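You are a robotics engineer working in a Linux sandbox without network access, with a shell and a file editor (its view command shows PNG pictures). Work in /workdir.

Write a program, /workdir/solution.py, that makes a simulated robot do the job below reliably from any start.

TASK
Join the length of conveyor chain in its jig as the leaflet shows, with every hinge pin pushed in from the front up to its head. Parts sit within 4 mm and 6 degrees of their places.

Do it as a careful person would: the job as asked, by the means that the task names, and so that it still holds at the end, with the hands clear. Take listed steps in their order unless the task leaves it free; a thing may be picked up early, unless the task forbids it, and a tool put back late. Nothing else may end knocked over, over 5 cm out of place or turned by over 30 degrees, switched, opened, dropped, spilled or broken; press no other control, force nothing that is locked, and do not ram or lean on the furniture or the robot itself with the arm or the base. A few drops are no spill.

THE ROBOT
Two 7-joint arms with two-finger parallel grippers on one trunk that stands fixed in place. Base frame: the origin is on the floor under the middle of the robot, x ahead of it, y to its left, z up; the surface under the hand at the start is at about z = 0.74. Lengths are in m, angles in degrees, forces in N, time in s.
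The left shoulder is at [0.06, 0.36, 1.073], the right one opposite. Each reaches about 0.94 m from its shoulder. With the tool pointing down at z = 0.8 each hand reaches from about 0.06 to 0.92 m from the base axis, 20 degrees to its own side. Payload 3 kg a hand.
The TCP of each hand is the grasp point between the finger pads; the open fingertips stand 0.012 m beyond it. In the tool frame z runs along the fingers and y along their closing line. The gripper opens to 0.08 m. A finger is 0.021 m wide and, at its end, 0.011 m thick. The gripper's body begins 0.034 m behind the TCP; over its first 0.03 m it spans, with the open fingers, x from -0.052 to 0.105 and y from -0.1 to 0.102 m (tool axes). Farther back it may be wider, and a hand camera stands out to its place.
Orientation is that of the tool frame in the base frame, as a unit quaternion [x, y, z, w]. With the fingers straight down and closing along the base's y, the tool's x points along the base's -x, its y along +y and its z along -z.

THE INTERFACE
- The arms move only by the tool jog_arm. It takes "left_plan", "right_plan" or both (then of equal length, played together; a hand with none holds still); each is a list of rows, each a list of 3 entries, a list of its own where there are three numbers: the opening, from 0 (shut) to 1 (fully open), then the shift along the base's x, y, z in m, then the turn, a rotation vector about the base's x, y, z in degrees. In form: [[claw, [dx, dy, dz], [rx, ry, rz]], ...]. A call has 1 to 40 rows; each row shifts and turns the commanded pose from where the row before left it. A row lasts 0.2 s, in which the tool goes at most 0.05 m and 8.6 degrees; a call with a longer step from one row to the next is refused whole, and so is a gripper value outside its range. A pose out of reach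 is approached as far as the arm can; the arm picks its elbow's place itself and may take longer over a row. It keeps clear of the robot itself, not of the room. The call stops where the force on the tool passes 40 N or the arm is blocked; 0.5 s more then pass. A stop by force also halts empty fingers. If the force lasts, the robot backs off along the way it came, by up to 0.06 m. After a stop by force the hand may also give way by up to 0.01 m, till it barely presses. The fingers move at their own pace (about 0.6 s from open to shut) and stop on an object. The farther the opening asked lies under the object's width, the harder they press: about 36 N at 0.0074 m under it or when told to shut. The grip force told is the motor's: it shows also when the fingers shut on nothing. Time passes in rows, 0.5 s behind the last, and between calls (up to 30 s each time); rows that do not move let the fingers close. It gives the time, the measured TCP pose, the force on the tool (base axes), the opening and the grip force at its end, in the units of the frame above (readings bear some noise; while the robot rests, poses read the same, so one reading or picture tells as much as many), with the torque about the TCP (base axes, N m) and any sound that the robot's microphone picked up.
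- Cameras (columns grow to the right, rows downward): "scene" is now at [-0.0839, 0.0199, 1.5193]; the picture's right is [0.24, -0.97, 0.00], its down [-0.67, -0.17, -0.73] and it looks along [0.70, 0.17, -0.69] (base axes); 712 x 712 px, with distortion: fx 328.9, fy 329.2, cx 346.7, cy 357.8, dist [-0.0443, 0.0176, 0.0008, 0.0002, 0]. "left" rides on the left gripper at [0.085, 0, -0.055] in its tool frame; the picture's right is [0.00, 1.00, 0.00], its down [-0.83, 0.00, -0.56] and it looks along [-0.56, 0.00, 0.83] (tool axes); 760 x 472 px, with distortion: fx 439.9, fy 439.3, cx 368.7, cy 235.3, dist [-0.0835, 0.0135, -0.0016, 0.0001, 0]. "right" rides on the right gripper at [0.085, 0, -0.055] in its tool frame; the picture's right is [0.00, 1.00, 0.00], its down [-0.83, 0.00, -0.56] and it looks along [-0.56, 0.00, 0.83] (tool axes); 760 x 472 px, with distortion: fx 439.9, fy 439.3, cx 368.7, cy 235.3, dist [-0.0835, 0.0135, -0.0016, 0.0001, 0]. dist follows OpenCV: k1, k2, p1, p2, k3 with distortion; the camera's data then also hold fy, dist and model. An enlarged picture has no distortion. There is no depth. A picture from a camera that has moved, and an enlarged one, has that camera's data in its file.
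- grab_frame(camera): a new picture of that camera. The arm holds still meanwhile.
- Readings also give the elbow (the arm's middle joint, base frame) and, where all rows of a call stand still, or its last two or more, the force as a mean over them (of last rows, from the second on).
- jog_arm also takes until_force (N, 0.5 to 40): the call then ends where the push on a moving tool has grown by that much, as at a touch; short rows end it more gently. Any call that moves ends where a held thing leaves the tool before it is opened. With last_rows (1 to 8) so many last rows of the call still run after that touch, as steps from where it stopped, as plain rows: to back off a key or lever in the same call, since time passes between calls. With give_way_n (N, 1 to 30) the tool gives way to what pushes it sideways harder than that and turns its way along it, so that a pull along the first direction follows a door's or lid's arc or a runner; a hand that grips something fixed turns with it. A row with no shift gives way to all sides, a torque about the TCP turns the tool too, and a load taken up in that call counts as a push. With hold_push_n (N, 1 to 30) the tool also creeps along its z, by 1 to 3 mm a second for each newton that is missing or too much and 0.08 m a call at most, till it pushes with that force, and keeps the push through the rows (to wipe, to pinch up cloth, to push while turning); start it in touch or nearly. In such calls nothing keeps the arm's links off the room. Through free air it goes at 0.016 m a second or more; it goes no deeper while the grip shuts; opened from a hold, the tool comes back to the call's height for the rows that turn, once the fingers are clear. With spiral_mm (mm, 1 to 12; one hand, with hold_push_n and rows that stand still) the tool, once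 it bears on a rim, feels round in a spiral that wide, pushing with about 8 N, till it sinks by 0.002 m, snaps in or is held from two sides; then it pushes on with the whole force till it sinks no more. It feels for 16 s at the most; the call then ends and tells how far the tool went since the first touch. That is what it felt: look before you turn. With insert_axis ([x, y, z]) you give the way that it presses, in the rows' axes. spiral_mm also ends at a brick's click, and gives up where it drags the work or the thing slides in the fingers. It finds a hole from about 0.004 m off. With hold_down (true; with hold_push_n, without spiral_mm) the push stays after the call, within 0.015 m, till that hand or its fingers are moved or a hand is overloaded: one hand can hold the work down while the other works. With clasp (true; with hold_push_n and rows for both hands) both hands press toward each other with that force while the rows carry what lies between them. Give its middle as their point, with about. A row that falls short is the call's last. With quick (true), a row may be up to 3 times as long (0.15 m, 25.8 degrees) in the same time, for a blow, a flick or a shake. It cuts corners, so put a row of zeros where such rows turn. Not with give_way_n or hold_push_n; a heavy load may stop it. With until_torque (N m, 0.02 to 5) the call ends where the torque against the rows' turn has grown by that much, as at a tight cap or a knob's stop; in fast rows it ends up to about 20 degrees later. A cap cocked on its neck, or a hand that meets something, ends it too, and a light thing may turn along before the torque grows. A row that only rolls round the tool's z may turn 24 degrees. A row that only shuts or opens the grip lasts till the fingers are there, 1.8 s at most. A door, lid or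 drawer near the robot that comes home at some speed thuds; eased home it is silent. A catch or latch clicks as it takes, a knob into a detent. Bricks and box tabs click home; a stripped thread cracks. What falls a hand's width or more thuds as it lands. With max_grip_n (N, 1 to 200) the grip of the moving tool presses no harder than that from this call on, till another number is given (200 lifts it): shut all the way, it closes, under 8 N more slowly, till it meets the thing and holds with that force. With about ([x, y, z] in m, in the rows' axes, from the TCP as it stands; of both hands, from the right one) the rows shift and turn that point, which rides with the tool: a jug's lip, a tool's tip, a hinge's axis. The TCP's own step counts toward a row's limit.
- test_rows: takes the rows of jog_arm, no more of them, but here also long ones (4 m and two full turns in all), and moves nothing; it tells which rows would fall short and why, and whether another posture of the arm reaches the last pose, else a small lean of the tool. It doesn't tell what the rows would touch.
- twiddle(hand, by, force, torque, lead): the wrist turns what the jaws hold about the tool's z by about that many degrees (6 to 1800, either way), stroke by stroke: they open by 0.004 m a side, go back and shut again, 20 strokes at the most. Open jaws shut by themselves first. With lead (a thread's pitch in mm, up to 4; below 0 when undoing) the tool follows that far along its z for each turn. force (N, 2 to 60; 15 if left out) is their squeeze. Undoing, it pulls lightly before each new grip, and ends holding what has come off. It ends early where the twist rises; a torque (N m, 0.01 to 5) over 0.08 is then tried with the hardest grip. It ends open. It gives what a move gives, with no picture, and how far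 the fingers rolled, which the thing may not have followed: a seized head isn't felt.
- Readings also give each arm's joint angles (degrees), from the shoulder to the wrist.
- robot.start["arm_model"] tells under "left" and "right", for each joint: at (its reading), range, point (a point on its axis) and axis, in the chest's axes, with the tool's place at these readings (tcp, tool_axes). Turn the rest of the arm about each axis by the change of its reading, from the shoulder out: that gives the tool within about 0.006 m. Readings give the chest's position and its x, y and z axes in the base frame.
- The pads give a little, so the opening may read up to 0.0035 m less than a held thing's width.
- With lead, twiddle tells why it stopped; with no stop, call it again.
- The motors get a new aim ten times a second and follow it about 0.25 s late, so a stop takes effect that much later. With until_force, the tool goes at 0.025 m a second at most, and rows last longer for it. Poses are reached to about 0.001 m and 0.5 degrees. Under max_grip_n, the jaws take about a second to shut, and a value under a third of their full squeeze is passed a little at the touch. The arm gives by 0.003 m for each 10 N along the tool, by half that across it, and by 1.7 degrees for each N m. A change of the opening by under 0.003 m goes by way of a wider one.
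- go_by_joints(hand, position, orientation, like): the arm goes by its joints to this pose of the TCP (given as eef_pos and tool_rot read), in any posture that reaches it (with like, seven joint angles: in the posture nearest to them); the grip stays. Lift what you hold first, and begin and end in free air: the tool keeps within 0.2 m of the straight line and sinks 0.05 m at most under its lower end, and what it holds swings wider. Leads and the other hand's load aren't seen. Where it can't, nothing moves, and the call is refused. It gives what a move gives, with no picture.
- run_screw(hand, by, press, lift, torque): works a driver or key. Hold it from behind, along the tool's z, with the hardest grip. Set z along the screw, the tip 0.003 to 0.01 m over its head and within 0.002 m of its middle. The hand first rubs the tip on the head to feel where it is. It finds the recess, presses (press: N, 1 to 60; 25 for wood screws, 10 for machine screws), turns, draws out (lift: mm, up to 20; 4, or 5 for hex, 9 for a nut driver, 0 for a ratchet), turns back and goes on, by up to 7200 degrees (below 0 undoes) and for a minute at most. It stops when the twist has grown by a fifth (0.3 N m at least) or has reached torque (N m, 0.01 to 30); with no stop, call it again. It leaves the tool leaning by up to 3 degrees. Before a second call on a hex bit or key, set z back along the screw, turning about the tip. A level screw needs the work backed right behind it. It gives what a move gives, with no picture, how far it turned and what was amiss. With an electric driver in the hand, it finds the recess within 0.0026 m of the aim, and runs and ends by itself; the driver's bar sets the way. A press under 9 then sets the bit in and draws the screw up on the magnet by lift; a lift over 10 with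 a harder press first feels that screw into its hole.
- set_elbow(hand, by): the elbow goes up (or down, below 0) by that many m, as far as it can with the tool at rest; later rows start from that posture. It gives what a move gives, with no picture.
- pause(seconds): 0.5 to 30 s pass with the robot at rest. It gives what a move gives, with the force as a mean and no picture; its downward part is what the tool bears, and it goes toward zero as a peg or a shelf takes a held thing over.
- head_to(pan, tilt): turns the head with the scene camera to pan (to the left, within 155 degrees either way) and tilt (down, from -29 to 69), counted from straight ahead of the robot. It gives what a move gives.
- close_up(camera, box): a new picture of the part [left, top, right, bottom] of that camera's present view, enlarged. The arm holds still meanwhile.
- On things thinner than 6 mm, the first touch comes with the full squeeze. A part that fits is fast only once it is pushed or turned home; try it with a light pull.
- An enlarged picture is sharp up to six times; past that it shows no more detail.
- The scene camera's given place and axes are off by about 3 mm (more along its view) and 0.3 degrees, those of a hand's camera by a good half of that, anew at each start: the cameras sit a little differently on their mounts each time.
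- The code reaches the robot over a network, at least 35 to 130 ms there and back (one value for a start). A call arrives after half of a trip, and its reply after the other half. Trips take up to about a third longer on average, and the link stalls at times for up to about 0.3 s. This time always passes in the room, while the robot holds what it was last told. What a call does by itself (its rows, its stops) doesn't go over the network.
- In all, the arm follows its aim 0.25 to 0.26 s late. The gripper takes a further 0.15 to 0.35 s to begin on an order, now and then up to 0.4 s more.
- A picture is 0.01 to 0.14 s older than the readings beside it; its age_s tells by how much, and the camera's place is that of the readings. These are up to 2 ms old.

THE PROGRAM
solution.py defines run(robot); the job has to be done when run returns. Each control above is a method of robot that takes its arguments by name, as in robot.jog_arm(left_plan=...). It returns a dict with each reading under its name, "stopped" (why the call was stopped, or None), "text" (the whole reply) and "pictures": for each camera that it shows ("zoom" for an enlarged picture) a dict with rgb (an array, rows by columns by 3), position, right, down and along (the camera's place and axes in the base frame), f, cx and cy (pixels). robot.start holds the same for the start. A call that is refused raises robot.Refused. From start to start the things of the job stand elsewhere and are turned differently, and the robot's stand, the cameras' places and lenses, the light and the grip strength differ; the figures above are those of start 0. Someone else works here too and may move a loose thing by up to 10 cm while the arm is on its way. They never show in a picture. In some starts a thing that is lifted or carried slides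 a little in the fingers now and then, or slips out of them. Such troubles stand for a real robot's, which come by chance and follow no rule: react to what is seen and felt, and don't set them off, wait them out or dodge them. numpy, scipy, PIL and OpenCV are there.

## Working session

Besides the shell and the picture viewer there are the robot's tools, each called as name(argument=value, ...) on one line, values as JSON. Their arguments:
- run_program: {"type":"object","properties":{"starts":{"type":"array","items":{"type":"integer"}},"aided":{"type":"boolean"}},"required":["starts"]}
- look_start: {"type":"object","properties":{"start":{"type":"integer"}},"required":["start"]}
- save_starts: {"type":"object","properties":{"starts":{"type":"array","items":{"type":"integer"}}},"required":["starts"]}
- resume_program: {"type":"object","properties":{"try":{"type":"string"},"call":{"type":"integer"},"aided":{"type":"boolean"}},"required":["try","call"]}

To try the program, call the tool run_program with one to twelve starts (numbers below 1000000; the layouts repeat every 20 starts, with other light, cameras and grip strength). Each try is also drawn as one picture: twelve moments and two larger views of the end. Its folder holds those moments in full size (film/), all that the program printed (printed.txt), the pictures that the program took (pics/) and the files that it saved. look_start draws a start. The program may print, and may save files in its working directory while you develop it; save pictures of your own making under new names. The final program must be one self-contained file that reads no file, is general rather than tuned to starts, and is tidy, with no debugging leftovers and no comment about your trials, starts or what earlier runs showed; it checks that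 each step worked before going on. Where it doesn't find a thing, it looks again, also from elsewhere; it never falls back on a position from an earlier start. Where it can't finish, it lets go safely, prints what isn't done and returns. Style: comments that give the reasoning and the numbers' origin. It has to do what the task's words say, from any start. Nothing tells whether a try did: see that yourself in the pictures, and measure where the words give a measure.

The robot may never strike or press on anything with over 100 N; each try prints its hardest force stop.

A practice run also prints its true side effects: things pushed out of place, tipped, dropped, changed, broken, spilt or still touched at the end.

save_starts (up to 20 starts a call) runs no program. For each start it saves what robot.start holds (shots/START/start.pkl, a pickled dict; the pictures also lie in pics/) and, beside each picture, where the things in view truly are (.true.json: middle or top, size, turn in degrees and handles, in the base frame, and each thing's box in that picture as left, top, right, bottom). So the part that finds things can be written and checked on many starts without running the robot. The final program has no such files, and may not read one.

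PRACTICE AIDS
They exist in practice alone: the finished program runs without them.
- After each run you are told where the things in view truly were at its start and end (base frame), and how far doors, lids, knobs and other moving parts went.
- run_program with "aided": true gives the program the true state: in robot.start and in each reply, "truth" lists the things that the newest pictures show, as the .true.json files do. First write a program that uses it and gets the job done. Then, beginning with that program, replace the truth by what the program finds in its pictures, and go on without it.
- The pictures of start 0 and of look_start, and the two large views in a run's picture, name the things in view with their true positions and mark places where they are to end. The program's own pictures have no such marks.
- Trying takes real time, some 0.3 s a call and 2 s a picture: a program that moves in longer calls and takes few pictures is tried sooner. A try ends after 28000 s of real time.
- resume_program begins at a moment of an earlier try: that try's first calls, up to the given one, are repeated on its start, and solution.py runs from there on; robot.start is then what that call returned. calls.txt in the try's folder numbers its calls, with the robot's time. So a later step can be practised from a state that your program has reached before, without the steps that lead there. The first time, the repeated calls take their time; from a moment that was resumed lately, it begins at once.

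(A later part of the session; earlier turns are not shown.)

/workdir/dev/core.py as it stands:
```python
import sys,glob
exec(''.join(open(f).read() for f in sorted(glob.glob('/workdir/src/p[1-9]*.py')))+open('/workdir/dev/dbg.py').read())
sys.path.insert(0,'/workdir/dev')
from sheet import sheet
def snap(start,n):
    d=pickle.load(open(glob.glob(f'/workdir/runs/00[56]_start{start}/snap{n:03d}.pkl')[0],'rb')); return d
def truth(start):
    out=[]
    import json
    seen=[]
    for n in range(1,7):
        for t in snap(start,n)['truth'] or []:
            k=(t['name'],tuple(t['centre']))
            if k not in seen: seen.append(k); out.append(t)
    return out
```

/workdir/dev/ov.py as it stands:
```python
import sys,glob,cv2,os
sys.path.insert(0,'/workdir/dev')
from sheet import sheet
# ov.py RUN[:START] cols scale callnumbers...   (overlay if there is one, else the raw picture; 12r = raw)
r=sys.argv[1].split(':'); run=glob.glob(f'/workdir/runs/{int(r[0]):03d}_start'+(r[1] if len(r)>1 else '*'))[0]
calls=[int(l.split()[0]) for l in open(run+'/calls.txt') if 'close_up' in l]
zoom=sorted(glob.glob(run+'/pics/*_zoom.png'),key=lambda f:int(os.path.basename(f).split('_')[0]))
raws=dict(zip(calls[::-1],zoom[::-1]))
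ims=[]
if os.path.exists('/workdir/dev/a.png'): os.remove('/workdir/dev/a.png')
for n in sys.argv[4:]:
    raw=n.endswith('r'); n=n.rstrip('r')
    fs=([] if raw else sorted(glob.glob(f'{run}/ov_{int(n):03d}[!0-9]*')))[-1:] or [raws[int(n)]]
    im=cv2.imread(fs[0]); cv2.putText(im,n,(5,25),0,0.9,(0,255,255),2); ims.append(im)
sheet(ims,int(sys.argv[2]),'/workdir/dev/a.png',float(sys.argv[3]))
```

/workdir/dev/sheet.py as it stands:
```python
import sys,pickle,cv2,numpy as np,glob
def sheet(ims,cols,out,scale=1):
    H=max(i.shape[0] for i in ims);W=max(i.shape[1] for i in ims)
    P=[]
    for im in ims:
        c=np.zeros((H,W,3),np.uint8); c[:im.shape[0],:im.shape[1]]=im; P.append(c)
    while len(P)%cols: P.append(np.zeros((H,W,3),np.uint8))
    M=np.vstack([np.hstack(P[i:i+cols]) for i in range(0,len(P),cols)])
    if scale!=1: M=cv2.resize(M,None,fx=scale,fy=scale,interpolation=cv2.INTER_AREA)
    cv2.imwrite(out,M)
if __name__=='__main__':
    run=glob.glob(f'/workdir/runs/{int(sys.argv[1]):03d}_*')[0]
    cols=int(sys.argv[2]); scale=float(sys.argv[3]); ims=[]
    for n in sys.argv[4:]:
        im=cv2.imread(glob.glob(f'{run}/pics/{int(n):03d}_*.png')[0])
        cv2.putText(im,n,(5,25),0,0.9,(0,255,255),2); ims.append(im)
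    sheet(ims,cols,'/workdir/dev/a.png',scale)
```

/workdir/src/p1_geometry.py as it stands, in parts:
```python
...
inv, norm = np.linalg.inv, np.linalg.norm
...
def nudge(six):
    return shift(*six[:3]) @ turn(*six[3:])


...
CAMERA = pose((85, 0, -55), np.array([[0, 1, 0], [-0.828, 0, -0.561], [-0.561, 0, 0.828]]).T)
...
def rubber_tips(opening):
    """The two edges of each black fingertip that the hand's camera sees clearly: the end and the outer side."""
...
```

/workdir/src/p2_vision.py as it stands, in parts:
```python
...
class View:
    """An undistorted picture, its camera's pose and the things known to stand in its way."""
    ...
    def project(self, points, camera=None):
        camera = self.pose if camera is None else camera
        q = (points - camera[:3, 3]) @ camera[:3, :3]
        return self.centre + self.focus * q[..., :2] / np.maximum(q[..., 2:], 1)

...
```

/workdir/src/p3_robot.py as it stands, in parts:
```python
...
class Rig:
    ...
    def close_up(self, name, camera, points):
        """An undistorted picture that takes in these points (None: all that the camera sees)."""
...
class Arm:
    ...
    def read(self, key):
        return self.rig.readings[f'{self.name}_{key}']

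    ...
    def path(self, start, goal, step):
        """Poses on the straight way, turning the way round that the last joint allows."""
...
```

```bash
cd /workdir && sed -n 1,135p runs/010_start1/log.txt | cut -c1-210
```

```text
[0] SURVEY
[1]    t3 l rows 13 d[-301.5  391.3  -11.4] uf None -> [ 272.6  723.  1080. ] F[-0.7  0.  -0.3] w79.9 j[-33, -25, -25, 141, -12, 62, 10]  
[2]    t7 r rows 14 d[-292.6 -401.2   33.2] uf None -> [ 325.9 -685.1 1079.8] F[ 0.   0.3 -0.5] w80.0 j[-24, -25, -24, 141, -11, 63, 9]  
[7]    t17 l rows 28 d[ 390.1 -552.4 -231.4] uf None -> [662.8 170.3 848.8] F[ 0.5 -0.1  1.1] w79.9 j[9, 47, 9, 79, 1, 81, 16]  
[9]    t20 l rows 15 d[-31.   10.5   5.2] uf None -> [631.5 180.6 853.3] F[-0.6  0.7 -0.3] w79.9 j[-6, 29, 23, 116, -18, 38, -61]  
[11]    t23 l rows 12 d[ 10.3 -10.4   0. ] uf None -> [642.  170.7 852.6] F[-0.3 -0.1  0. ] w79.9 j[-19, 36, 39, 112, -32, 44, -142]  
[12]  calibrate fit yellow match 0.93 off [1.36 6.31 1.9  0.   0.01 0.15]
[12]  calibrate fit yellow match 0.91 off [-0.  0.  0.  0. -0.  0.]
[12]  calibrate fit black match 0.37 off [-0.18  0.   -0.21  0.    0.   -0.  ]
[12]  calibrated left cam [ 0.32 -1.13 -0.35 -0.23  0.06 -0.23] fing [0. 0. 0.] jig [662.15 169.08 770.53] [0.8  5.67 2.63 0.   0.   0.38]
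[13]    t32 l rows 37 d[-369.3  552.3  226.2] uf None -> [ 272.7  722.6 1077.1] F[-0.5  0.7  0.3] w79.9 j[-97, -27, 35, 141, 17, 63, -14]  
[14]  noted [('b', 648, 276, 762, 84, 0.76), ('w', 642, 471, 749, -159, 0.7), ('b', 568, 331, 762, 2, 0.7), ('w', 539, 47, 749, 39, 0.62), ('w', 521, 208, 749, -101, 0.61), ('w', 765, 372, 749, 137, 0.54), ('w'
[15]  noted [('w', 539, 47, 749, 39, 0.65), ('w', 514, -67, 749, -61, 0.58), ('w', 740, 45, 749, -54, 0.53), ('r', 748, -158, 764, -90, 0.85), ('r', 748, -216, 764, -90, 0.84), ('r', 748, -187, 764, -90, 0.84),
[15] ADD_LINK 0
[15]  plan [539.  47. 749.] left cost 0 open 68 risk 0.0 reach 223 None
[16]    t40 l rows 29 d[ 266.6 -675.1 -242.4] uf None -> [540.2  49.  838.4] F[-0.3  0.6  0.8] w68.1 j[-80, -65, 107, 117, 73, 65, 30]  
[17]  noted [('w', 521, 209, 749, -101, 0.73), ('w', 539, 47, 749, 39, 0.57)]
[17]  plan [539.  47. 749.] left cost 0 open 68 risk 0.0 reach 223 None
[18]    t41 l rows 1 d[-0.   0.3  0. ] uf None -> [540.1  48.9 837.6] F[ 0.7  0.1 -0.5] w68.1 j[-80, -65, 107, 117, 73, 65, 30]  
[19]    t44 l rows 13 d[  0.    0.  -64.8] uf 4 -> [538.8  48.5 772.3] F[-0.5  0.6 -0.4] w68.1 j[-84, -69, 114, 115, 78, 60, 28]  
[20]    t46 l rows 5 d[  0.   0. -12.] uf 6 -> [540.1  48.4 760.5] F[0.2 0.4 0. ] w68.1 j[-85, -70, 115, 114, 79, 60, 28]  
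[21]    t47 l rows 1 d[-0.6 -0.6  0.1] uf 6 -> [539.1  48.2 760.4] F[ 0.6 -0.2  0.6] w68.1 j[-84, -70, 115, 114, 80, 60, 28]  
[22]    t48 l rows 1 d[0. 0. 0.] uf None -> [539.1  48.2 760.5] F[ 0.3  0.8 -0.1] w55.0 j[-84, -70, 115, 114, 80, 60, 28]  
[22] LAY_LINK 0
[23]    t54 l rows 23 d[92.2 74.1 52.1] uf None -> [631.7 122.2 810.6] F[ 0.7  0.4 -0.7] w55.0 j[-104, -58, 121, 107, 63, 55, -103]  
[24]  see_held fit white match 0.89 off [ 1.   -1.32  0.07  0.11 -0.56 -0.25]
[24]  held [ 0.53 -1.32  0.28 -0.11 -0.56 -0.18]
[24]  lay_link fit yellow match 0.94 off [ 0.28  0.13 -0.25 -0.    0.   -0.03]
[25]    t56 l rows 7 d[  1.5   0.5 -20.5] uf 6 -> [632.5 123.8 791.4] F[ 0.2  0.  -0.3] w55.0 j[-105, -60, 122, 106, 64, 54, -104]  
[26]    t57 l rows 1 d[ 0.2 -1.   0.5] uf 6 -> [632.4 122.7 791.3] F[ 0.1  0.  -0.7] w55.0 j[-105, -60, 122, 106, 64, 54, -103]  
[27]    t57 l rows 1 d[ 0.2 -0.3  0.6] uf 6 -> [632.6 121.8 792. ] F[ 0.1  0.  -0.4] w55.0 j[-105, -60, 122, 106, 64, 54, -103]  
[28]    t60 l rows 11 d[5. 0. 0.] uf 2 -> [635.3 121.7 792.7] F[-0.6  0.3 -0.7] w55.0 j[-106, -60, 122, 105, 64, 55, -103] STOP stopped in row 9 (left hand): the force on the tool changed by as much as was aske
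[29]    t61 l rows 1 d[0.4 0.  0. ] uf 7 -> [635.4 122.1 792.5] F[-2.2 -1.6  0.5] w55.0 j[-106, -60, 122, 105, 64, 55, -103]  
[30]    t64 l rows 13 d[ 0.3 19.1  0. ] uf 7 -> [635.5 141.  792.5] F[-2.9 -0.8  0.1] w55.0 j[-106, -60, 122, 107, 64, 54, -105]  
[31]    t66 l rows 10 d[ 0.   0.  -4.5] uf 2 -> [635.5 141.6 790.5] F[ 0.3  0.3 -0.3] w55.0 j[-106, -60, 122, 107, 64, 54, -106] STOP stopped in row 6 (left hand): the force on the tool changed by as much as wa
[32]    t67 l rows 1 d[0. 0. 0.] uf None -> [635.5 141.6 790.5] F[-0.5 -0.4  0.3] w67.8 j[-106, -60, 122, 107, 64, 54, -106]  
[33]    t68 l rows 2 d[ 0.  0. 60.] uf None -> [632.9 141.  850.5] F[ 0.2 -0.2 -0.6] w67.8 j[-102, -55, 116, 109, 59, 58, -104]  
[34]  check_link fit white match 0.75 off [-0.8  -0.19 -0.15 -0.03 -0.73 -0.14]
[34] ADD_LINK 1
[34]  plan [648. 276. 762.] left cost 0 open 68 risk 0.0 reach 201 None
[35]    t73 l rows 22 d[ 11.8 134.9 -13. ] uf None -> [647.3 276.5 837.8] F[ 0.2  0.  -0.9] w67.8 j[-107, -70, 105, 112, 76, 69, 50]  
[36]  noted [('b', 647, 276, 762, 83, 0.69), ('b', 567, 332, 762, 2, 0.53)]
[36]  plan [647. 276. 762.] left cost 0 open 68 risk 0.0 reach 202 None
[37]    t74 l rows 1 d[-0.3  0.2  0. ] uf None -> [646.8 276.3 837.8] F[ 0.2 -0.5  0. ] w67.8 j[-107, -70, 105, 112, 76, 69, 50]  
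[38]    t78 l rows 14 d[  0.    0.  -65.1] uf 4 -> [646.  276.2 772.6] F[-0.9  0.4 -1.1] w67.8 j[-110, -74, 112, 110, 81, 64, 48]  
[39]    t79 l rows 5 d[  0.   0. -12.] uf 6 -> [646.1 276.1 761.9] F[-0.3  0.1  0.4] w67.8 j[-110, -74, 113, 110, 82, 64, 48]  
[40]    t80 l rows 1 d[ 0.8  0.1 -0.9] uf 6 -> [647.2 275.9 761. ] F[-0.4 -0.2  0.1] w67.8 j[-110, -74, 113, 109, 82, 64, 48]  
[41]    t82 l rows 1 d[0. 0. 0.] uf None -> [647.1 275.9 761.1] F[ 0.5 -0.1  0.3] w55.6 j[-110, -74, 113, 109, 82, 64, 48]  
[41] LAY_LINK 1
[42]    t88 l rows 28 d[ -15.9 -193.6   52.9] uf None -> [630.9  82.  813.3] F[-0.7  0.3 -0.2] w55.6 j[-103, -59, 121, 103, 62, 57, -98]  
[43]  see_held fit blue match 0.61 off [ 0.04 -0.88 -0.83 -0.03 -0.7   0.13]
[43]  see_held best_fit blue match 0.76 off [-0.97 -0.44  0.91  0.1   0.42  0.02]
[43]  see_held fit blue match 0.78 off [-0.08 -0.01  0.03  0.08  0.28 -0.02]
[43]  held [-0.66 -1.33 -0.53  0.13  0.15  0.06]
[43]  lay_link fit yellow match 1.00 off [-0.   -0.09 -0.12 -0.    0.   -0.  ]
[44]    t92 l rows 7 d[  1.3  -1.  -20.4] uf 6 -> [633.4  81.9 792.6] F[ 0.  -0.7  0.2] w55.6 j[-104, -61, 123, 102, 63, 55, -99]  
[45]    t94 l rows 11 d[5. 0. 0.] uf 2 -> [635.3  82.5 792.9] F[-0.5 -0.9 -0.8] w55.6 j[-105, -61, 123, 101, 63, 56, -99] STOP stopped in row 6 (left hand): the force on the tool changed by as much as was asked
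[46]    t94 l rows 1 d[0.4 0.  0. ] uf 7 -> [635.7  81.6 793. ] F[-1.1  0.2 -0.1] w55.6 j[-105, -61, 123, 101, 63, 56, -99]  
[47]    t98 l rows 13 d[ 0.3 19.1  0. ] uf 7 -> [635.4 101.2 793. ] F[ 0.1 -0.5 -0.7] w55.6 j[-105, -60, 123, 103, 63, 55, -101]  
[48]    t98 l rows 1 d[ 0.  -0.4  0. ] uf 5 -> [635.4 101.2 792.8] F[-0.3 -0.2  0.4] w55.6 j[-105, -60, 123, 103, 63, 55, -101]  
[49]    t99 l rows 1 d[ 0.  -0.4  0. ] uf 5 -> [635.5 100.  792.8] F[0.3 0.5 0.2] w55.6 j[-105, -60, 123, 103, 63, 55, -101]  
[50]    t100 l rows 2 d[-0.   0.5  0. ] uf 5 -> [635.5 100.  792.8] F[-0.6 -0.8 -0.9] w55.6 j[-105, -60, 123, 103, 63, 55, -101]  
[51]    t102 l rows 10 d[ 0.   0.  -4.5] uf 2 -> [635.6 101.1 790.9] F[-0.7  0.  -0.1] w55.6 j[-106, -61, 123, 103, 63, 55, -101] STOP stopped in row 6 (left hand): the force on the tool changed by as much as w
[52]    t103 l rows 1 d[0. 0. 0.] uf None -> [635.6 101.1 790.9] F[-0.1  0.2 -0.5] w67.5 j[-106, -61, 123, 103, 63, 55, -101]  
[53]    t104 l rows 2 d[ 0.  0. 60.] uf None -> [636.9 100.4 850.7] F[ 1.6  0.5 -1.2] w67.5 j[-102, -56, 118, 105, 59, 59, -100]  
[54]  check_link fit blue match 0.78 off [-0.59 -0.07 -0.23 -0.04 -0.21  0.2 ]
[54] ADD_PIN 1
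[54]  plan [ 748. -158.  764.] right cost 0.0 open 17 risk 0.0 reach 113 None
[55]    t111 l rows 26 d[-363.4  621.8  229. ] uf None -> [ 275.3  721.2 1079.4] F[-0.3 -0.7 -0.2] w67.5 j[-123, -42, 55, 139, 35, 72, -28]  
[56]    t117 r rows 26 d[ 340.9  515.  -228.8] uf None -> [ 666.4 -170.1  851.9] F[0.8 0.8 0.3] w80.0 j[11, 47, 6, 78, 3, 82, 15]  
[58]    t120 r rows 15 d[-31.1 -10.4   5.2] uf None -> [ 634.6 -180.4  856. ] F[-0.6  0.7  0.1] w80.0 j[-3, 28, 20, 116, -15, 38, -63]  
[60]    t124 r rows 12 d[10.4 10.4  0. ] uf None -> [ 645.1 -170.4  855.9] F[0.5 0.  0.8] w80.0 j[-16, 35, 36, 112, -30, 43, -143]  
[61]  calibrate fit yellow match 0.87 off [ 1.15  2.39 -0.23 -0.   -0.01 -0.05]
[61]  calibrate fit yellow match 0.83 off [ 0.    0.01  0.01 -0.    0.   -0.  ]
[61]  calibrate fit black match 0.27 off [-0.28  0.   -0.33  0.    0.   -0.  ]
[61]  calibrated right cam [-1.21 -1.61  0.98 -0.02  0.21  0.32] fing [0. 0. 0.] jig [664.11 167.3  771.46] [ 1.78  1.96  0.93  0.    0.   -0.29]
[62]    t126 r rows 2 d[ 66.5  10.8 -17.8] uf None -> [ 713.4 -158.7  837.6] F[ 0.  -0.2 -0.1] w17.1 j[-10, 46, 33, 94, -31, 50, -146]  
[63]  noted [('r', 751, -161, 762, -90, 0.94), ('r', 751, -191, 762, -90, 0.93), ('r', 751, -251, 762, -90, 0.77), ('r', 751, -220, 762, -90, 0.76)]
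[63]  plan [ 751. -161.  762.] right cost 0.0 open 17 risk 0.0 reach 112 None
[64]    t127 r rows 1 d[ 2.8 -2.6  0. ] uf None -> [ 715.8 -161.   837.5] F[0.3 0.4 0.8] w17.1 j[-10, 47, 33, 93, -31, 50, -146]  
[65]    t130 r rows 12 d[  0.    0.  -56.9] uf 4 -> [ 714.1 -160.9  780.7] F[ 0.  -0.3 -0.1] w17.1 j[-8, 52, 30, 92, -34, 45, -144]  
[66]    t131 r rows 5 d[  0.   0. -12.] uf 6 -> [ 714.3 -161.4  769.2] F[ 0.6 -0.2 -0.3] w17.1 j[-8, 54, 29, 91, -34, 44, -144]  
[67]    t132 r rows 1 d[1.7 0.6 0.2] uf 6 -> [ 716.4 -161.4  769.1] F[ 0.5 -0.4  0.6] w17.1 j[-8, 54, 29, 91, -34, 45, -144]  
[68]    t133 r rows 1 d[0.5 0.6 0.3] uf 6 -> [ 716.2 -160.3  770.1] F[ 0.3 -0.3 -0.5] w17.1 j[-8, 54, 29, 91, -34, 45, -144]  
[69]    t134 r rows 1 d[ 0.6 -0.1 -0.3] uf 6 -> [ 717.4 -161.2  769.7] F[ 0.4 -0.7  0.6] w17.1 j[-8, 54, 29, 90, -34, 45, -144]  
[70]    t135 r rows 1 d[0. 0. 0.] uf None -> [ 717.3 -161.   769.7] F[-0.6  0.1 -0.1] w9.8 j[-8, 54, 29, 90, -34, 45, -144]  
[70] THREAD_PIN 1
[71]    t138 r rows 15 d[-117.   280.6   69.5] uf None -> [599.9 120.8 839. ] F[-0.3  0.2  0. ] w9.8 j[17, 53, 33, 81, -32, 55, -122]  
[72]  see_held fit red match 0.69 off [-0.9   0.21 -0.58 -0.65  0.    0.58]
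[72]  see_held best_fit red match 0.89 off [ 0.03  0.04 -0.01  0.12 -0.    0.31]
[72]  see_held fit red match 0.92 off [ 0.11  0.01  0.    0.01 -0.    0.23]
[72]  held [-0.76  0.17 -0.68 -0.36  0.12  1.05]
[72]  see_joint fit yellow match 0.90 off [-0.46 -0.99  0.15  0.    0.    0.14]
[72]  see_joint fit white match 0.65 off [-0.74  0.58 -0.57  0.02 -0.02 -0.  ]
[72]  see_joint fit blue match 0.45 off [-1.42 -0.04 -0.33  0.   -0.01  0.07]
[73]    t141 r rows 4 d[-65.3   1.2 -26.7] uf None -> [535.8 121.9 811.2] F[0.1 0.  0.2] w9.8 j[17, 48, 33, 95, -34, 47, -114]  
[74]    t143 r rows 6 d[  3.  -0. -25.] uf 6 -> [538.5 121.2 786.4] F[ 0.4  0.2 -0.3] w9.8 j[18, 51, 32, 94, -36, 45, -113]  
[75]    t144 r rows 1 d[0.  0.1 0.6] uf 6 -> [538.1 121.5 787.7] F[ 0.6 -0.6 -0.5] w9.8 j[18, 51, 32, 94, -36, 45, -113]  
[76]    t145 r rows 39 d[60.  -0.1  0. ] uf 6 -> [540.4 121.7 787. ] F[-0.8 -0.4  0.1] w9.8 j[18, 52, 32, 93, -36, 45, -114] STOP stopped in row 5 (right hand): the force on the tool changed by as much as was a
[77]    t146 r rows 2 d[-5.5  0.   0. ] uf None -> [535.9 121.8 787.3] F[-0.4 -0.1  0.4] w9.8 j[18, 51, 32, 94, -36, 45, -113]  
[77] THREAD_PIN 1
[78]    t148 r rows 7 d[64.1 -1.5 52.3] uf None -> [598.7 118.8 839.7] F[ 0.  -0.6 -0.9] w9.8 j[17, 52, 33, 82, -32, 55, -121]  
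[79]  see_held fit red match 0.97 off [ 0.12 -0.   -0.13  0.61  0.   -0.23]
[79]  held [-0.64  0.17 -0.81  0.25  0.12  0.81]
[79]  see_joint fit yellow match 0.90 off [-0.12 -0.01 -0.09  0.   -0.   -0.01]
[79]  see_joint fit white match 0.69 off [-0.62  0.52 -0.5   0.01 -0.01  0.04]
[79]  see_joint fit blue match 0.49 off [-1.31 -0.09 -0.38  0.   -0.02 -0.07]
[80]    t150 r rows 4 d[-64.    1.7 -27.2] uf None -> [535.8 120.9 813.5] F[ 0.5 -0.2  0.6] w9.8 j[17, 48, 33, 95, -34, 47, -114]  
[81]    t152 r rows 6 d[  3.  -0. -25.] uf 6 -> [538.7 121.6 787.4] F[-0.2 -0.8  0.1] w9.8 j[18, 52, 32, 93, -35, 46, -114]  
[82]    t154 r rows 39 d[60.  -0.1  0. ] uf 6 -> [540.6 122.6 786.9] F[-0.7  0.2  0.1] w9.8 j[18, 52, 32, 93, -35, 46, -114] STOP stopped in row 5 (right hand): the force on the tool changed by as much as was a
[83]    t154 r rows 2 d[-5.6  0.   0. ] uf None -> [536.1 121.9 787.1] F[0.2 0.1 0. ] w9.8 j[18, 51, 32, 94, -35, 45, -114]  
[83] THREAD_PIN 1
[84]    t156 r rows 7 d[64.1 -1.5 52.4] uf None -> [599.7 120.5 840.7] F[-0.5  0.   0.8] w9.8 j[17, 53, 33, 81, -32, 56, -121]  
[85]  see_held fit red match 0.97 off [ 0.4  -0.23  0.04  0.64  0.   -0.32]
[85]  held [-0.24 -0.06 -0.77  0.89  0.13  0.49]
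[85]  see_joint fit yellow match 0.88 off [-0.11 -0.17 -0.26  0.   -0.    0.01]
[85]  see_joint fit white match 0.69 off [-0.52  0.56 -0.37  0.01 -0.02  0.05]
[85]  see_joint fit blue match 0.40 off [-1.27  0.01 -0.38  0.   -0.01  0.01]
[86]    t158 r rows 4 d[-63.8   1.8 -27.6] uf None -> [536.4 122.3 814. ] F[-0.1  0.5  0.4] w9.8 j[17, 49, 33, 94, -33, 48, -115]  
[87]    t160 r rows 6 d[  3.  -0. -25.] uf 6 -> [538.2 122.  787.1] F[-0.2 -0.4  0.6] w9.8 j[18, 52, 32, 93, -34, 46, -115]  
[88]    t162 r rows 39 d[60.  -0.1  0. ] uf 6 -> [540.6 122.8 786.8] F[-1.1 -1.1 -0.8] w9.8 j[18, 52, 32, 92, -34, 47, -115] STOP stopped in row 5 (right hand): the force on the tool changed by as much as was a
[89]    t162 r rows 2 d[-5.3  0.   0. ] uf None -> [535.8 122.1 787.3] F[ 0.3 -0.3 -0.6] w9.8 j[18, 52, 32, 93, -34, 46, -115]  
[89] THREAD_PIN 1
[90]    t164 r rows 7 d[64.  -1.4 52.4] uf None -> [599.8 121.1 840.2] F[-0.3 -0.4 -0.1] w9.8 j[17, 53, 33, 81, -31, 56, -122]  
[91]  see_held fit red match 0.98 off [ 0.05 -0.05  0.17  0.46  0.   -0.27]
[91]  held [-0.19 -0.11 -0.6   1.35  0.13  0.22]
[91]  see_joint fit yellow match 0.92 off [-0.12  0.03 -0.24  0.   -0.   -0.01]
[91]  see_joint fit white match 0.72 off [-0.38  0.43 -0.34  0.02 -0.02  0.06]
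[91]  see_joint fit blue match 0.49 off [-1.06  0.09 -0.58  0.01 -0.    0.  ]
[92]    t166 r rows 4 d[-63.8   1.3 -27.9] uf None -> [536.9 123.4 812.7] F[-0.2 -0.1  0.1] w9.8 j[17, 49, 34, 94, -33, 48, -116]  
[93]    t168 r rows 6 d[  3.  -0. -25.] uf 6 -> [538.5 122.  786.2] F[-0.5  0.   0.3] w9.8 j[18, 52, 32, 92, -34, 47, -116]  
[94]    t169 r rows 39 d[60.  -0.1  0. ] uf 6 -> [540.7 122.2 786. ] F[-0.7 -0.4 -0.4] w9.8 j[18, 52, 32, 92, -34, 47, -116] STOP stopped in row 5 (right hand): the force on the tool changed by as much as was a
[95]    t170 r rows 2 d[-5.2  0.   0. ] uf None -> [536.1 121.8 785.9] F[ 0.8 -0.1  0.3] w9.8 j[18, 52, 32, 93, -34, 46, -116]  
[95] TROUBLE in add_pin the pin does not go into its hole
[95] RECOVER
```

```bash
cd /workdir && grep -n -E "ADD_|THREAD|held \[|rows 39|rows 4[0-9] d\[6|head|TROUBLE|see_joint fit (white|blue)" runs/010_start1/log.txt | sed -n '28,150p' | cut -d: -f2- | sed -E 's/ j\[[^]]*\]//; s/STOP stopped in//; s/\(right hand\).*//' | cut -c1-130; python3 dev/ov.py 10 2 0.9 63 72 79 91
```

```text
[110] THREAD_PIN 1
[112]  held [-0.25 -0.16 -0.39  0.08  0.11 -0.52]
[112]  see_joint fit white match 0.73 off [-0.4   0.38 -0.35  0.01 -0.03 -0.03]
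[112]  see_joint fit blue match 0.55 off [-1.22  0.22 -0.5   0.02 -0.04 -0.  ]
[116]    t216 r rows 39 d[60.  -0.1  0. ] uf 6 -> [540.7 123.  787.1] F[-0.7 -0.4  0. ] w9.8  row 5 
[117] THREAD_PIN 1
[119]  held [-0.5  -0.26 -0.84  0.66  0.11 -0.6 ]
[119]  see_joint fit white match 0.70 off [-0.33  0.47 -0.36  0.01 -0.01 -0.3 ]
[119]  see_joint fit blue match 0.51 off [-1.1  -0.14 -0.3   0.   -0.01 -0.15]
[123]    t225 r rows 39 d[60.  -0.1  0. ] uf 6 -> [540.9 122.2 786.7] F[-1.5 -0.4 -0.4] w9.8  row 5 
[124] THREAD_PIN 1
[126]  held [-0.19 -0.07 -0.83  1.5   0.11 -1.  ]
[126]  see_joint fit white match 0.73 off [-0.14  0.17 -0.31  0.01 -0.02 -0.52]
[126]  see_joint fit blue match 0.57 off [-1.06  0.04 -0.6   0.01 -0.04 -0.09]
[129]    t233 r rows 39 d[60.  -0.1  0. ] uf 6 -> [541.1 122.4 786.6] F[ 0.  -0.2  0.7] w9.8  row 5 
[130] THREAD_PIN 1
[132]  held [-0.32 -0.47 -0.6   2.29  0.11 -1.19]
[132]  see_joint fit white match 0.72 off [-0.17  0.3  -0.25  0.01 -0.01 -0.55]
[132]  see_joint fit blue match 0.56 off [-1.11 -0.16 -0.54  0.01 -0.04 -0.22]
[139]    t252 r rows 39 d[60.   0.5  0.1] uf 6 -> [595.4 121.7 786.8] F[-2.  -0.9  1. ] w9.8  row 39 
[145]  see_joint fit white match 0.81 off [-0.46 -0.48 -0.54  0.02 -0.02  0.34]
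[145]  see_joint fit blue match 0.76 off [-1.09  0.02 -0.63 -0.   -0.02  0.1 ]
[145]  see_head best_fit red match 0.72 off [ 0.01  1.18 -0.01  0.    0.   -0.  ]
[145]  head 1.18
[145] ADD_LINK 2
[154]  held [-0.27 -0.26  0.17 -0.22  0.8  -0.28]
[163] ADD_LINK 3
[171]  held [-1.1   0.02 -0.95 -0.21  0.52 -0.32]
[179] ADD_PIN 2
[187] THREAD_PIN 2
[189]  held [-0.39  0.13 -0.16 -0.41  0.   -0.47]
[189]  see_joint fit blue match 0.64 off [-1.01 -0.14 -0.38 -0.01  0.04  0.1 ]
[189]  see_joint fit white match 0.78 off [-0.1   0.31 -0.13  0.   -0.    0.21]
[192]    t341 r rows 39 d[60.  -0.1  0. ] uf 6 -> [595.2  81.1 785.2] F[-4.3  0.   0.5] w9.5  
[198]  see_joint fit blue match 0.84 off [-0.36  0.16 -0.33 -0.    0.03  0.16]
[198]  see_joint fit white match 0.95 off [-0.18  0.35 -0.12  0.01 -0.01  0.  ]
[198]  see_head best_fit red match 0.78 off [ 0.2   0.99 -0.    0.   -0.    0.  ]
[198]  head 0.99
[198] ADD_PIN 3
[205] THREAD_PIN 3
[207]  held [-0.05 -0.58 -0.62  0.3  -0.11 -0.54]
[207]  see_joint fit white match 0.78 off [ 0.05  0.48 -0.27  0.01  0.   -0.  ]
[207]  see_joint fit white match 0.81 off [ 0.05  0.22 -0.31  0.   -0.01  0.12]
[211]    t369 r rows 39 d[60.  -0.1  0. ] uf 6 -> [541.1  41.4 786.2] F[-0.6  0.4  0.2] w9.7  row 5 
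[212] THREAD_PIN 3
[214]  held [-0.51 -0.94 -1.14  0.2  -0.11 -0.5 ]
[214]  see_joint fit white match 0.77 off [-0.04  0.53 -0.46  0.02  0.01 -0.08]
[214]  see_joint fit white match 0.77 off [-0.14  0.38 -0.45  0.   -0.   -0.3 ]
[218]    t378 r rows 39 d[60.  -0.1  0. ] uf 6 -> [541.2  41.3 787.3] F[-1.  -1.2  0.2] w9.7  row 4 
[219] THREAD_PIN 3
[221]  held [-0.61 -0.89 -1.42 -0.73 -0.11 -0.35]
[221]  see_joint fit white match 0.69 off [ 0.16  0.35 -0.63  0.   -0.01 -0.06]
[221]  see_joint fit white match 0.75 off [ 0.04  0.41 -0.5   0.01 -0.01  0.02]
[228]    t389 r rows 39 d[60.  -0.6  0.2] uf 6 -> [541.5  41.  787.2] F[-1.  -0.2  0.7] w9.7  row 4 
[229] THREAD_PIN 3
[231]  held [-0.46 -1.42 -1.8   1.24 -0.12 -0.5 ]
[231]  see_joint fit white match 0.75 off [ 0.07  0.64 -0.47  0.01 -0.   -0.09]
[231]  see_joint fit white match 0.72 off [-0.14  0.49 -0.6   0.01  0.   -0.12]
[238]    t400 r rows 39 d[60.  -0.4  0.4] uf 6 -> [541.6  40.8 787.8] F[-1.2  0.2 -0.5] w9.7  row 5 
[239] TROUBLE in add_pin the pin does not go into its hole
[246] ADD_PIN 3
[253] THREAD_PIN 3
[255]  held [-0.1   0.18 -0.73  0.3  -0.   -0.74]
[255]  see_joint fit white match 0.68 off [ 0.21  0.64 -0.42  0.02 -0.01 -0.08]
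[255]  see_joint fit white match 0.73 off [-0.22  0.34 -0.55  0.01  0.   -0.39]
[260]    t447 r rows 39 d[60.  -0.1  0. ] uf 6 -> [540.8  41.5 788. ] F[-1.3 -0.1  0.4] w9.7  row 5 
[261] THREAD_PIN 3
[263]  held [ 0.04 -0.32 -0.74 -0.05  0.   -0.95]
[263]  see_joint fit white match 0.64 off [ 0.21  0.45 -0.51  0.01 -0.01 -0.11]
[263]  see_joint fit white match 0.78 off [-0.38  0.23 -0.52  0.01 -0.   -0.77]
[267]    t455 r rows 39 d[60.  -0.1  0. ] uf 6 -> [541.   41.6 787.2] F[ 0.2 -0.4 -0.3] w9.7  row 4 
[268] THREAD_PIN 3
[270]  held [-0.56 -1.09 -1.11  2.76 -0.02 -0.84]
[270]  see_joint fit white match 0.71 off [-0.17  0.68 -0.47  0.01 -0.01  0.09]
[270]  see_joint fit white match 0.77 off [-0.9   0.25 -0.53  0.01  0.   -0.65]
[275]    t465 r rows 39 d[60.  -0.1  0. ] uf 6 -> [541.1  41.8 788.1] F[-0.9 -0.1  1. ] w9.7  row 4 
[276] THREAD_PIN 3
[278]  held [-0.57 -1.45 -1.21  5.85 -0.04 -0.82]
[278]  see_joint fit white match 0.67 off [ 0.05  0.63 -0.49  0.01 -0.01 -0.06]
[278]  see_joint fit white match 0.76 off [-0.65  0.2  -0.48  0.01  0.   -0.82]
[282]    t473 r rows 39 d[60.  -0.1  0. ] uf 6 -> [542.   41.  788.6] F[ 0.  -0.7  0. ] w9.7  row 4 
[283] TROUBLE in add_pin the pin does not go into its hole
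[290] ADD_PIN 3
[297] THREAD_PIN 3
[299]  held [-0.16 -0.31 -0.57  0.92  0.24 -1.14]
[299]  see_joint fit white match 0.76 off [-0.06  0.53 -0.54  0.01  0.   -0.12]
[299]  see_joint fit white match 0.73 off [-0.64  0.41 -0.46  0.01 -0.   -0.46]
[304]    t521 r rows 39 d[60.  -0.1  0. ] uf 6 -> [540.9  41.2 787. ] F[-0.5  0.8 -0.1] w9.6  row 4 
[305] THREAD_PIN 3
[307]  held [-0.33 -0.32 -1.32  0.28  0.25 -1.06]
[307]  see_joint fit white match 0.78 off [-0.08  0.63 -0.44  0.02 -0.   -0.05]
[307]  see_joint fit white match 0.71 off [-0.78  0.26 -0.4   0.01  0.   -0.49]
[311]    t530 r rows 39 d[60.  -0.1  0. ] uf 6 -> [540.7  41.1 787.4] F[-1.1  0.2  0. ] w9.6  row 4 
[312] THREAD_PIN 3
[314]  held [-0.31 -1.21 -0.97  0.61  0.24 -0.96]
[314]  see_joint fit white match 0.68 off [ 0.04  0.48 -0.49  0.02 -0.   -0.08]
[314]  see_joint fit white match 0.75 off [-0.48  0.44 -0.42  0.01  0.   -0.1 ]
[318]    t538 r rows 39 d[60.  -0.1  0. ] uf 6 -> [541.   40.8 788. ] F[-0.3  0.6 -0.7] w9.6  row 4 
[319] THREAD_PIN 3
[321]  held [-0.41 -1.32 -1.15  1.9   0.23 -0.76]
[321]  see_joint fit white match 0.76 off [ 0.17  0.56 -0.45  0.01 -0.   -0.11]
[321]  see_joint fit white match 0.74 off [-0.24  0.41 -0.53  0.01  0.   -0.2 ]
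[325]    t546 r rows 39 d[60.  -0.1  0. ] uf 6 -> [541.1  40.7 787.7] F[0.2 0.1 0.2] w9.6  row 4 
[326] TROUBLE in add_pin the pin does not go into its hole
[333] ADD_PIN 3
[340] THREAD_PIN 3
[342]  held [-0.28  0.11 -1.33 -0.48 -0.11 -0.33]
[342]  see_joint fit white match 0.71 off [ 0.22  0.54 -0.52  0.01 -0.    0.01]
[342]  see_joint fit white match 0.71 off [-0.39  0.49 -0.46  0.01  0.   -0.39]
[347]    t600 r rows 39 d[60.  -0.1  0. ] uf 6 -> [595.4  41.2 788.2] F[-4.1  0.5 -0.2] w9.6  
[353]  see_joint fit white match 0.83 off [-0.06  0.44 -0.23  0.    0.    0.42]
[353]  see_joint fit white match 0.98 off [-1.25  0.18 -0.45  0.01 -0.   -0.23]
[353]  see_head best_fit red match 0.63 off [ 0.14  1.15 -0.01  0.   -0.    0.  ]
[353]  head 1.15
[353] ADD_LINK 4
[356] TROUBLE in add_link a part is no longer where it was
[359] ADD_LINK 4
[360] TROUBLE in add_link the right arm stopped: out of reach
[363] ADD_LINK 4
[373]  held [-0.96 -1.34 -0.33 -0.02 -0.6   0.18]
[384] ADD_LINK 5
[392]  held [ 0.17 -1.27 -0.86  0.32  0.17 -0.24]
[401] ADD_PIN 4
```

View /workdir/dev/a.png

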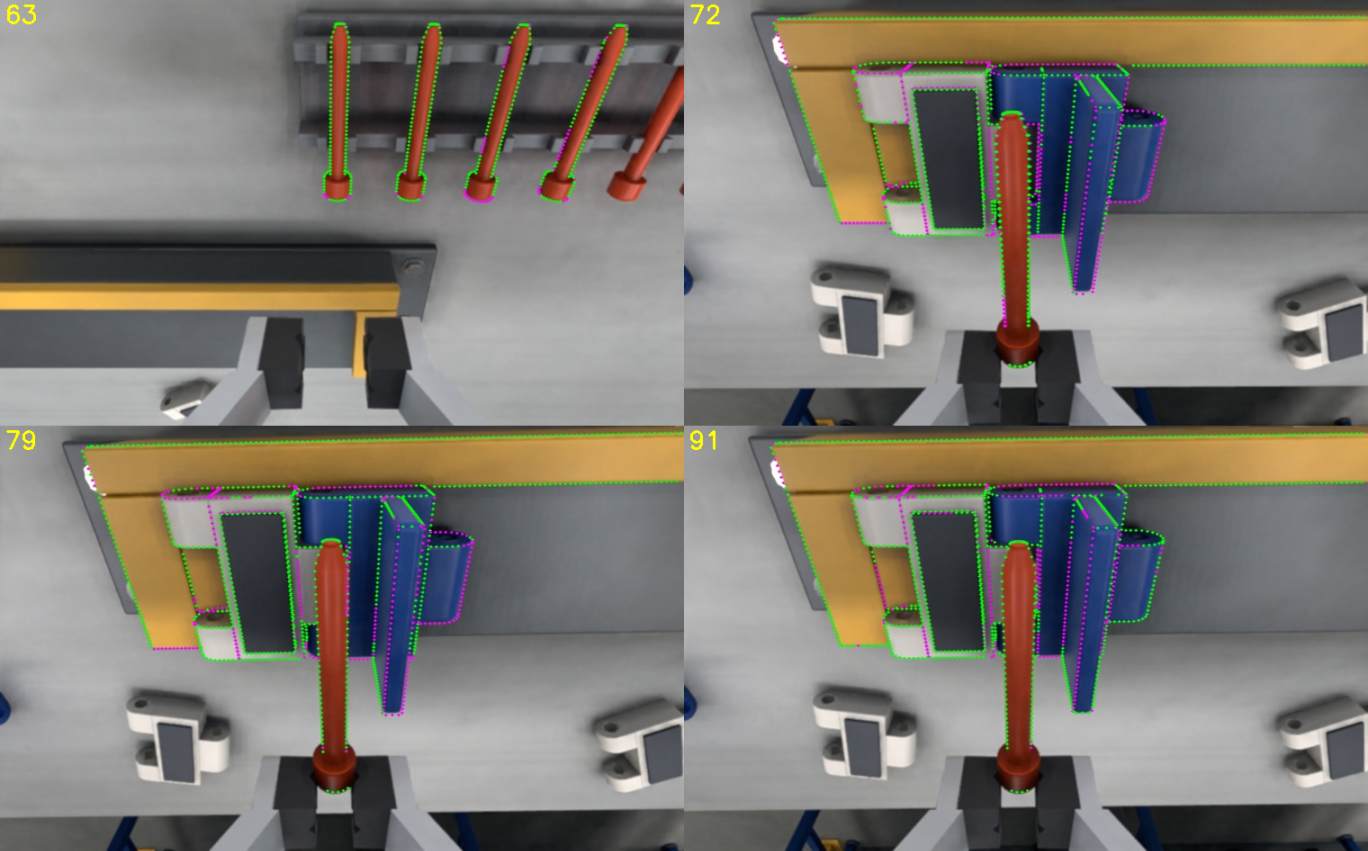

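```bash
cd /workdir && cat > solution.py <<'EOF'
import numpy as np
np.set_printoptions(precision=2, suppress=True, linewidth=200)
def run(robot):
    r = robot.start
    P = lambda r: np.array(r['right_eef_pos']) * 1000
    aim = P(r)
    def go(p, step=5, **k):
        nonlocal aim
        d = np.array(p) - aim; n = int(np.linalg.norm(d) / step) + 1
        r = robot.jog_arm(right_plan=[[0, (d / n / 1000).tolist(), [0, 0, 0]]] * n, **k)
        aim = np.array(p, float)
        if r['stopped']: aim[0] = P(r)[0]
        return r
    for dz in (0, -1, -2, -3, 1, 2, 3):
        line = ''
        for dy in (-3, -2, -1, 0, 1, 2, 3):
            go((536, 121.5 + dy, 786.8 + dz))
            a = P(go((538.5, 121.5 + dy, 786.8 + dz)))
            r = go((549, 121.5 + dy, 786.8 + dz), 0.5, until_force=1.8)
            p = P(r)
            line += f' | {p[1]:.1f} {p[2]:.1f} {p[0] - 540:4.1f}'
            go((536, 121.5 + dy, 786.8 + dz), 3)
        print(line)
        robot.close_up(camera='right', box=[220, 100, 520, 400])
EOF
```

```text
(no output)
```

resume_program(try="010_start1", call=75)

```text
start 1: the program ran to its end; ended at 410 s after 203 calls; force stops 0; side effects: chain pin is still touched; picture: runs/011_start1/film.png
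truly, at the start (base frame, m): plain link middle [0.522, 0.209, 0.748], turned -101.0 degrees; flight link middle [0.649, 0.275, 0.762], turned 83.0 degrees; plain link middle [0.768, 0.372, 0.748], turned -43.0 degrees; plain link middle [0.645, 0.471, 0.748], turned -160.0 degrees; plain link middle [0.54, 0.047, 0.748], turned 39.0 degrees; flight link middle [0.568, 0.331, 0.762], turned 2.0 degrees; plain link middle [0.515, -0.069, 0.748], turned -62.0 degrees; plain link middle [0.743, 0.043, 0.748], turned 126.0 degrees; hinge pin middle [0.752, -0.161, 0.763], turned -90.0 degrees; hinge pin middle [0.752, -0.191, 0.763], turned -90.0 degrees; hinge pin middle [0.752, -0.219, 0.763], turned -90.0 degrees; hinge pin middle [0.752, -0.251, 0.763], turned -90.0 degrees; hinge pin middle [0.752, -0.279, 0.763], turned -90.0 degrees; hinge pin middle [0.752, -0.311, 0.763], turned -90.0 degrees; hinge pin middle [0.752, -0.339, 0.763], turned -90.0 degrees
truly, at the end (base frame, m): plain link middle [0.522, 0.209, 0.748], turned -101.0 degrees; flight link middle [0.635, 0.101, 0.792], turned -90.0 degrees; plain link middle [0.768, 0.372, 0.748], turned -43.0 degrees; plain link middle [0.645, 0.471, 0.748], turned -160.0 degrees; plain link middle [0.635, 0.141, 0.778], turned -91.0 degrees; flight link middle [0.568, 0.331, 0.762], turned 2.0 degrees; plain link middle [0.515, -0.069, 0.748], turned -62.0 degrees; plain link middle [0.743, 0.043, 0.748], turned 126.0 degrees; hinge pin middle [0.57, 0.124, 0.783], turned -91.0 degrees; hinge pin middle [0.752, -0.191, 0.763], turned -90.0 degrees; hinge pin middle [0.752, -0.219, 0.763], turned -90.0 degrees; hinge pin middle [0.752, -0.251, 0.763], turned -90.0 degrees; hinge pin middle [0.752, -0.279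, 0.763], turned -90.0 degrees; hinge pin middle [0.752, -0.311, 0.763], turned -90.0 degrees; hinge pin middle [0.752, -0.339, 0.763], turned -90.0 degrees; chain leaflet middle [0.947, -0.025, 0.873], turned -77.0 degrees
 | 119.1 786.4  1.2 | 120.0 786.4  1.1 | 120.7 786.7  1.2 | 122.2 786.7  1.2 | 123.2 786.8  1.2 | 124.2 786.6  1.3 | 124.7 786.5  1.2
 | 119.0 785.0  1.3 | 119.5 784.9  1.4 | 121.0 785.6  8.9 | 121.9 785.1  9.4 | 123.3 785.8 10.3 | 124.1 785.4  5.2 | 125.3 785.5  1.1
 | 119.3 785.0  0.9 | 119.8 784.6  1.1 | 121.3 784.3  8.7 | 122.0 784.3  9.3 | 123.7 784.3  8.7 | 124.0 784.2 10.2 | 124.3 784.5  4.8
 | 118.6 783.7  0.9 | 119.7 783.0  1.1 | 120.8 783.4  1.1 | 122.8 783.6 10.3 | 123.1 784.0 10.6 | 124.5 783.8  9.5 | 125.5 783.5  3.4
 | 118.9 787.4  1.0 | 120.0 787.3  1.0 | 120.9 787.8  1.0 | 122.3 788.4  1.1 | 123.3 787.6  1.1 | 124.4 787.5  1.2 | 125.7 788.2  1.3
 | 119.2 789.2  0.9 | 119.9 789.3  1.2 | 121.0 788.4  1.2 | 122.0 788.0  1.0 | 122.8 788.7  1.1 | 124.4 789.0  1.3 | 125.6 788.7  1.1
 | 118.9 789.6  1.3 | 119.4 789.6  1.2 | 120.9 789.6  1.2 | 122.6 789.1  1.3 | 122.6 789.4  1.1 | 124.5 789.1  1.1 | 125.8 788.9  1.1
```

```bash
cd /workdir && ls runs/010_start1/pics | head -12; cat runs/010_start1/pics/*007*json 2>/dev/null | head -c 600; ls runs/010_start1/pics/*.json | head -3; sed -n 1,12p runs/010_start1/calls.txt | cut -c1-200; python3 - <<'EOF'
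import pickle
d=pickle.load(open('/workdir/runs/008_start1/fing_left_80.pkl','rb')); print(type(d), d.keys() if isinstance(d,dict) else [type(x) for x in d])
EOF
```

```text
000_left.json
000_left.png
000_right.json
000_right.png
000_scene.json
000_scene.png
005_zoom.json
005_zoom.png
006_zoom.json
006_zoom.png
007_zoom.json
007_zoom.png
{"position": [-0.0883, 0.0062, 1.5086], "right": [0.0807, -0.9967, 0.0], "down": [-0.7765, -0.0628, -0.627], "along": [0.625, 0.0506, -0.779], "f": 777.2, "cx": 284.0, "cy": 635.0, "age_s": 0.042}runs/010_start1/pics/000_left.json
runs/010_start1/pics/000_right.json
runs/010_start1/pics/000_scene.json
1 3.3 s jog_arm
2 6.8 s jog_arm
3 7.9 s head_to
4 7.9 s close_up
5 8.2 s close_up
6 8.5 s close_up
7 16.7 s jog_arm
8 16.8 s close_up
9 20.4 s jog_arm
10 20.4 s close_up
11 23.4 s jog_arm
12 23.5 s close_up
<class 'dict'> dict_keys(['pic', 'tool', 'width', 'corr'])
```

```bash
cd /workdir && cat >> dev/core.py <<'EOF'
import json,os
def rundir(run):
    r=str(run).split(':'); return glob.glob(f'/workdir/runs/{int(r[0]):03d}_start'+(r[1] if len(r)>1 else '*'))[0]
def pic(run,call):
    d=rundir(run)
    calls=[int(l.split()[0]) for l in open(d+'/calls.txt') if 'close_up' in l]
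    zoom=sorted(glob.glob(d+'/pics/*_zoom.png'),key=lambda f:int(os.path.basename(f).split('_')[0]))
    f=dict(zip(calls[::-1],zoom[::-1]))[call]
    p=json.load(open(f[:-3]+'json')); p['rgb']=cv2.imread(f)[:,:,::-1]; return p
def show(ims,cols=2,scale=1.0): sheet(ims,cols,'/workdir/dev/a.png',scale)
if os.path.exists('/workdir/dev/a.png'): os.remove('/workdir/dev/a.png')
EOF
cat > dev/t1.py <<'EOF'
exec(open('/workdir/dev/core.py').read())
ims=[]
for n,cam in ((8,[0.32,-1.13,-0.35,-0.23,0.06,-0.23]),(10,[0.32,-1.13,-0.35,-0.23,0.06,-0.23]),(57,[-1.21,-1.61,0.98,-0.02,0.21,0.32]),(59,[-1.21,-1.61,0.98,-0.02,0.21,0.32])):
    p=pic(10,n); v=View(p); v.pose=CAMERA@nudge(cam)
    im=p['rgb'][:,:,::-1].copy(); Z=5
    for side in (1,-1):
        c=v.project(np.array([5.,side*44,2])).astype(int)
        x0,y0=c[0]-55,c[1]-45
        cr=cv2.resize(im[y0:y0+90,x0:x0+110],None,fx=Z,fy=Z,interpolation=cv2.INTER_CUBIC)
        cr=(255*(cr/255)**0.6).astype(np.uint8)
        for so in rubber_tips(80).solids:
            for a,b in so.edges[:,:2]:
                for q in (v.project(np.linspace(a,b,8))-[x0,y0]+0.5)*Z-0.5: cv2.circle(cr,tuple(q.round().astype(int).tolist()),2,(0,255,0),-1)
        ims.append(cr)
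show(ims,4,0.85)
EOF
python3 dev/t1.py
```

```text
(no output)
```

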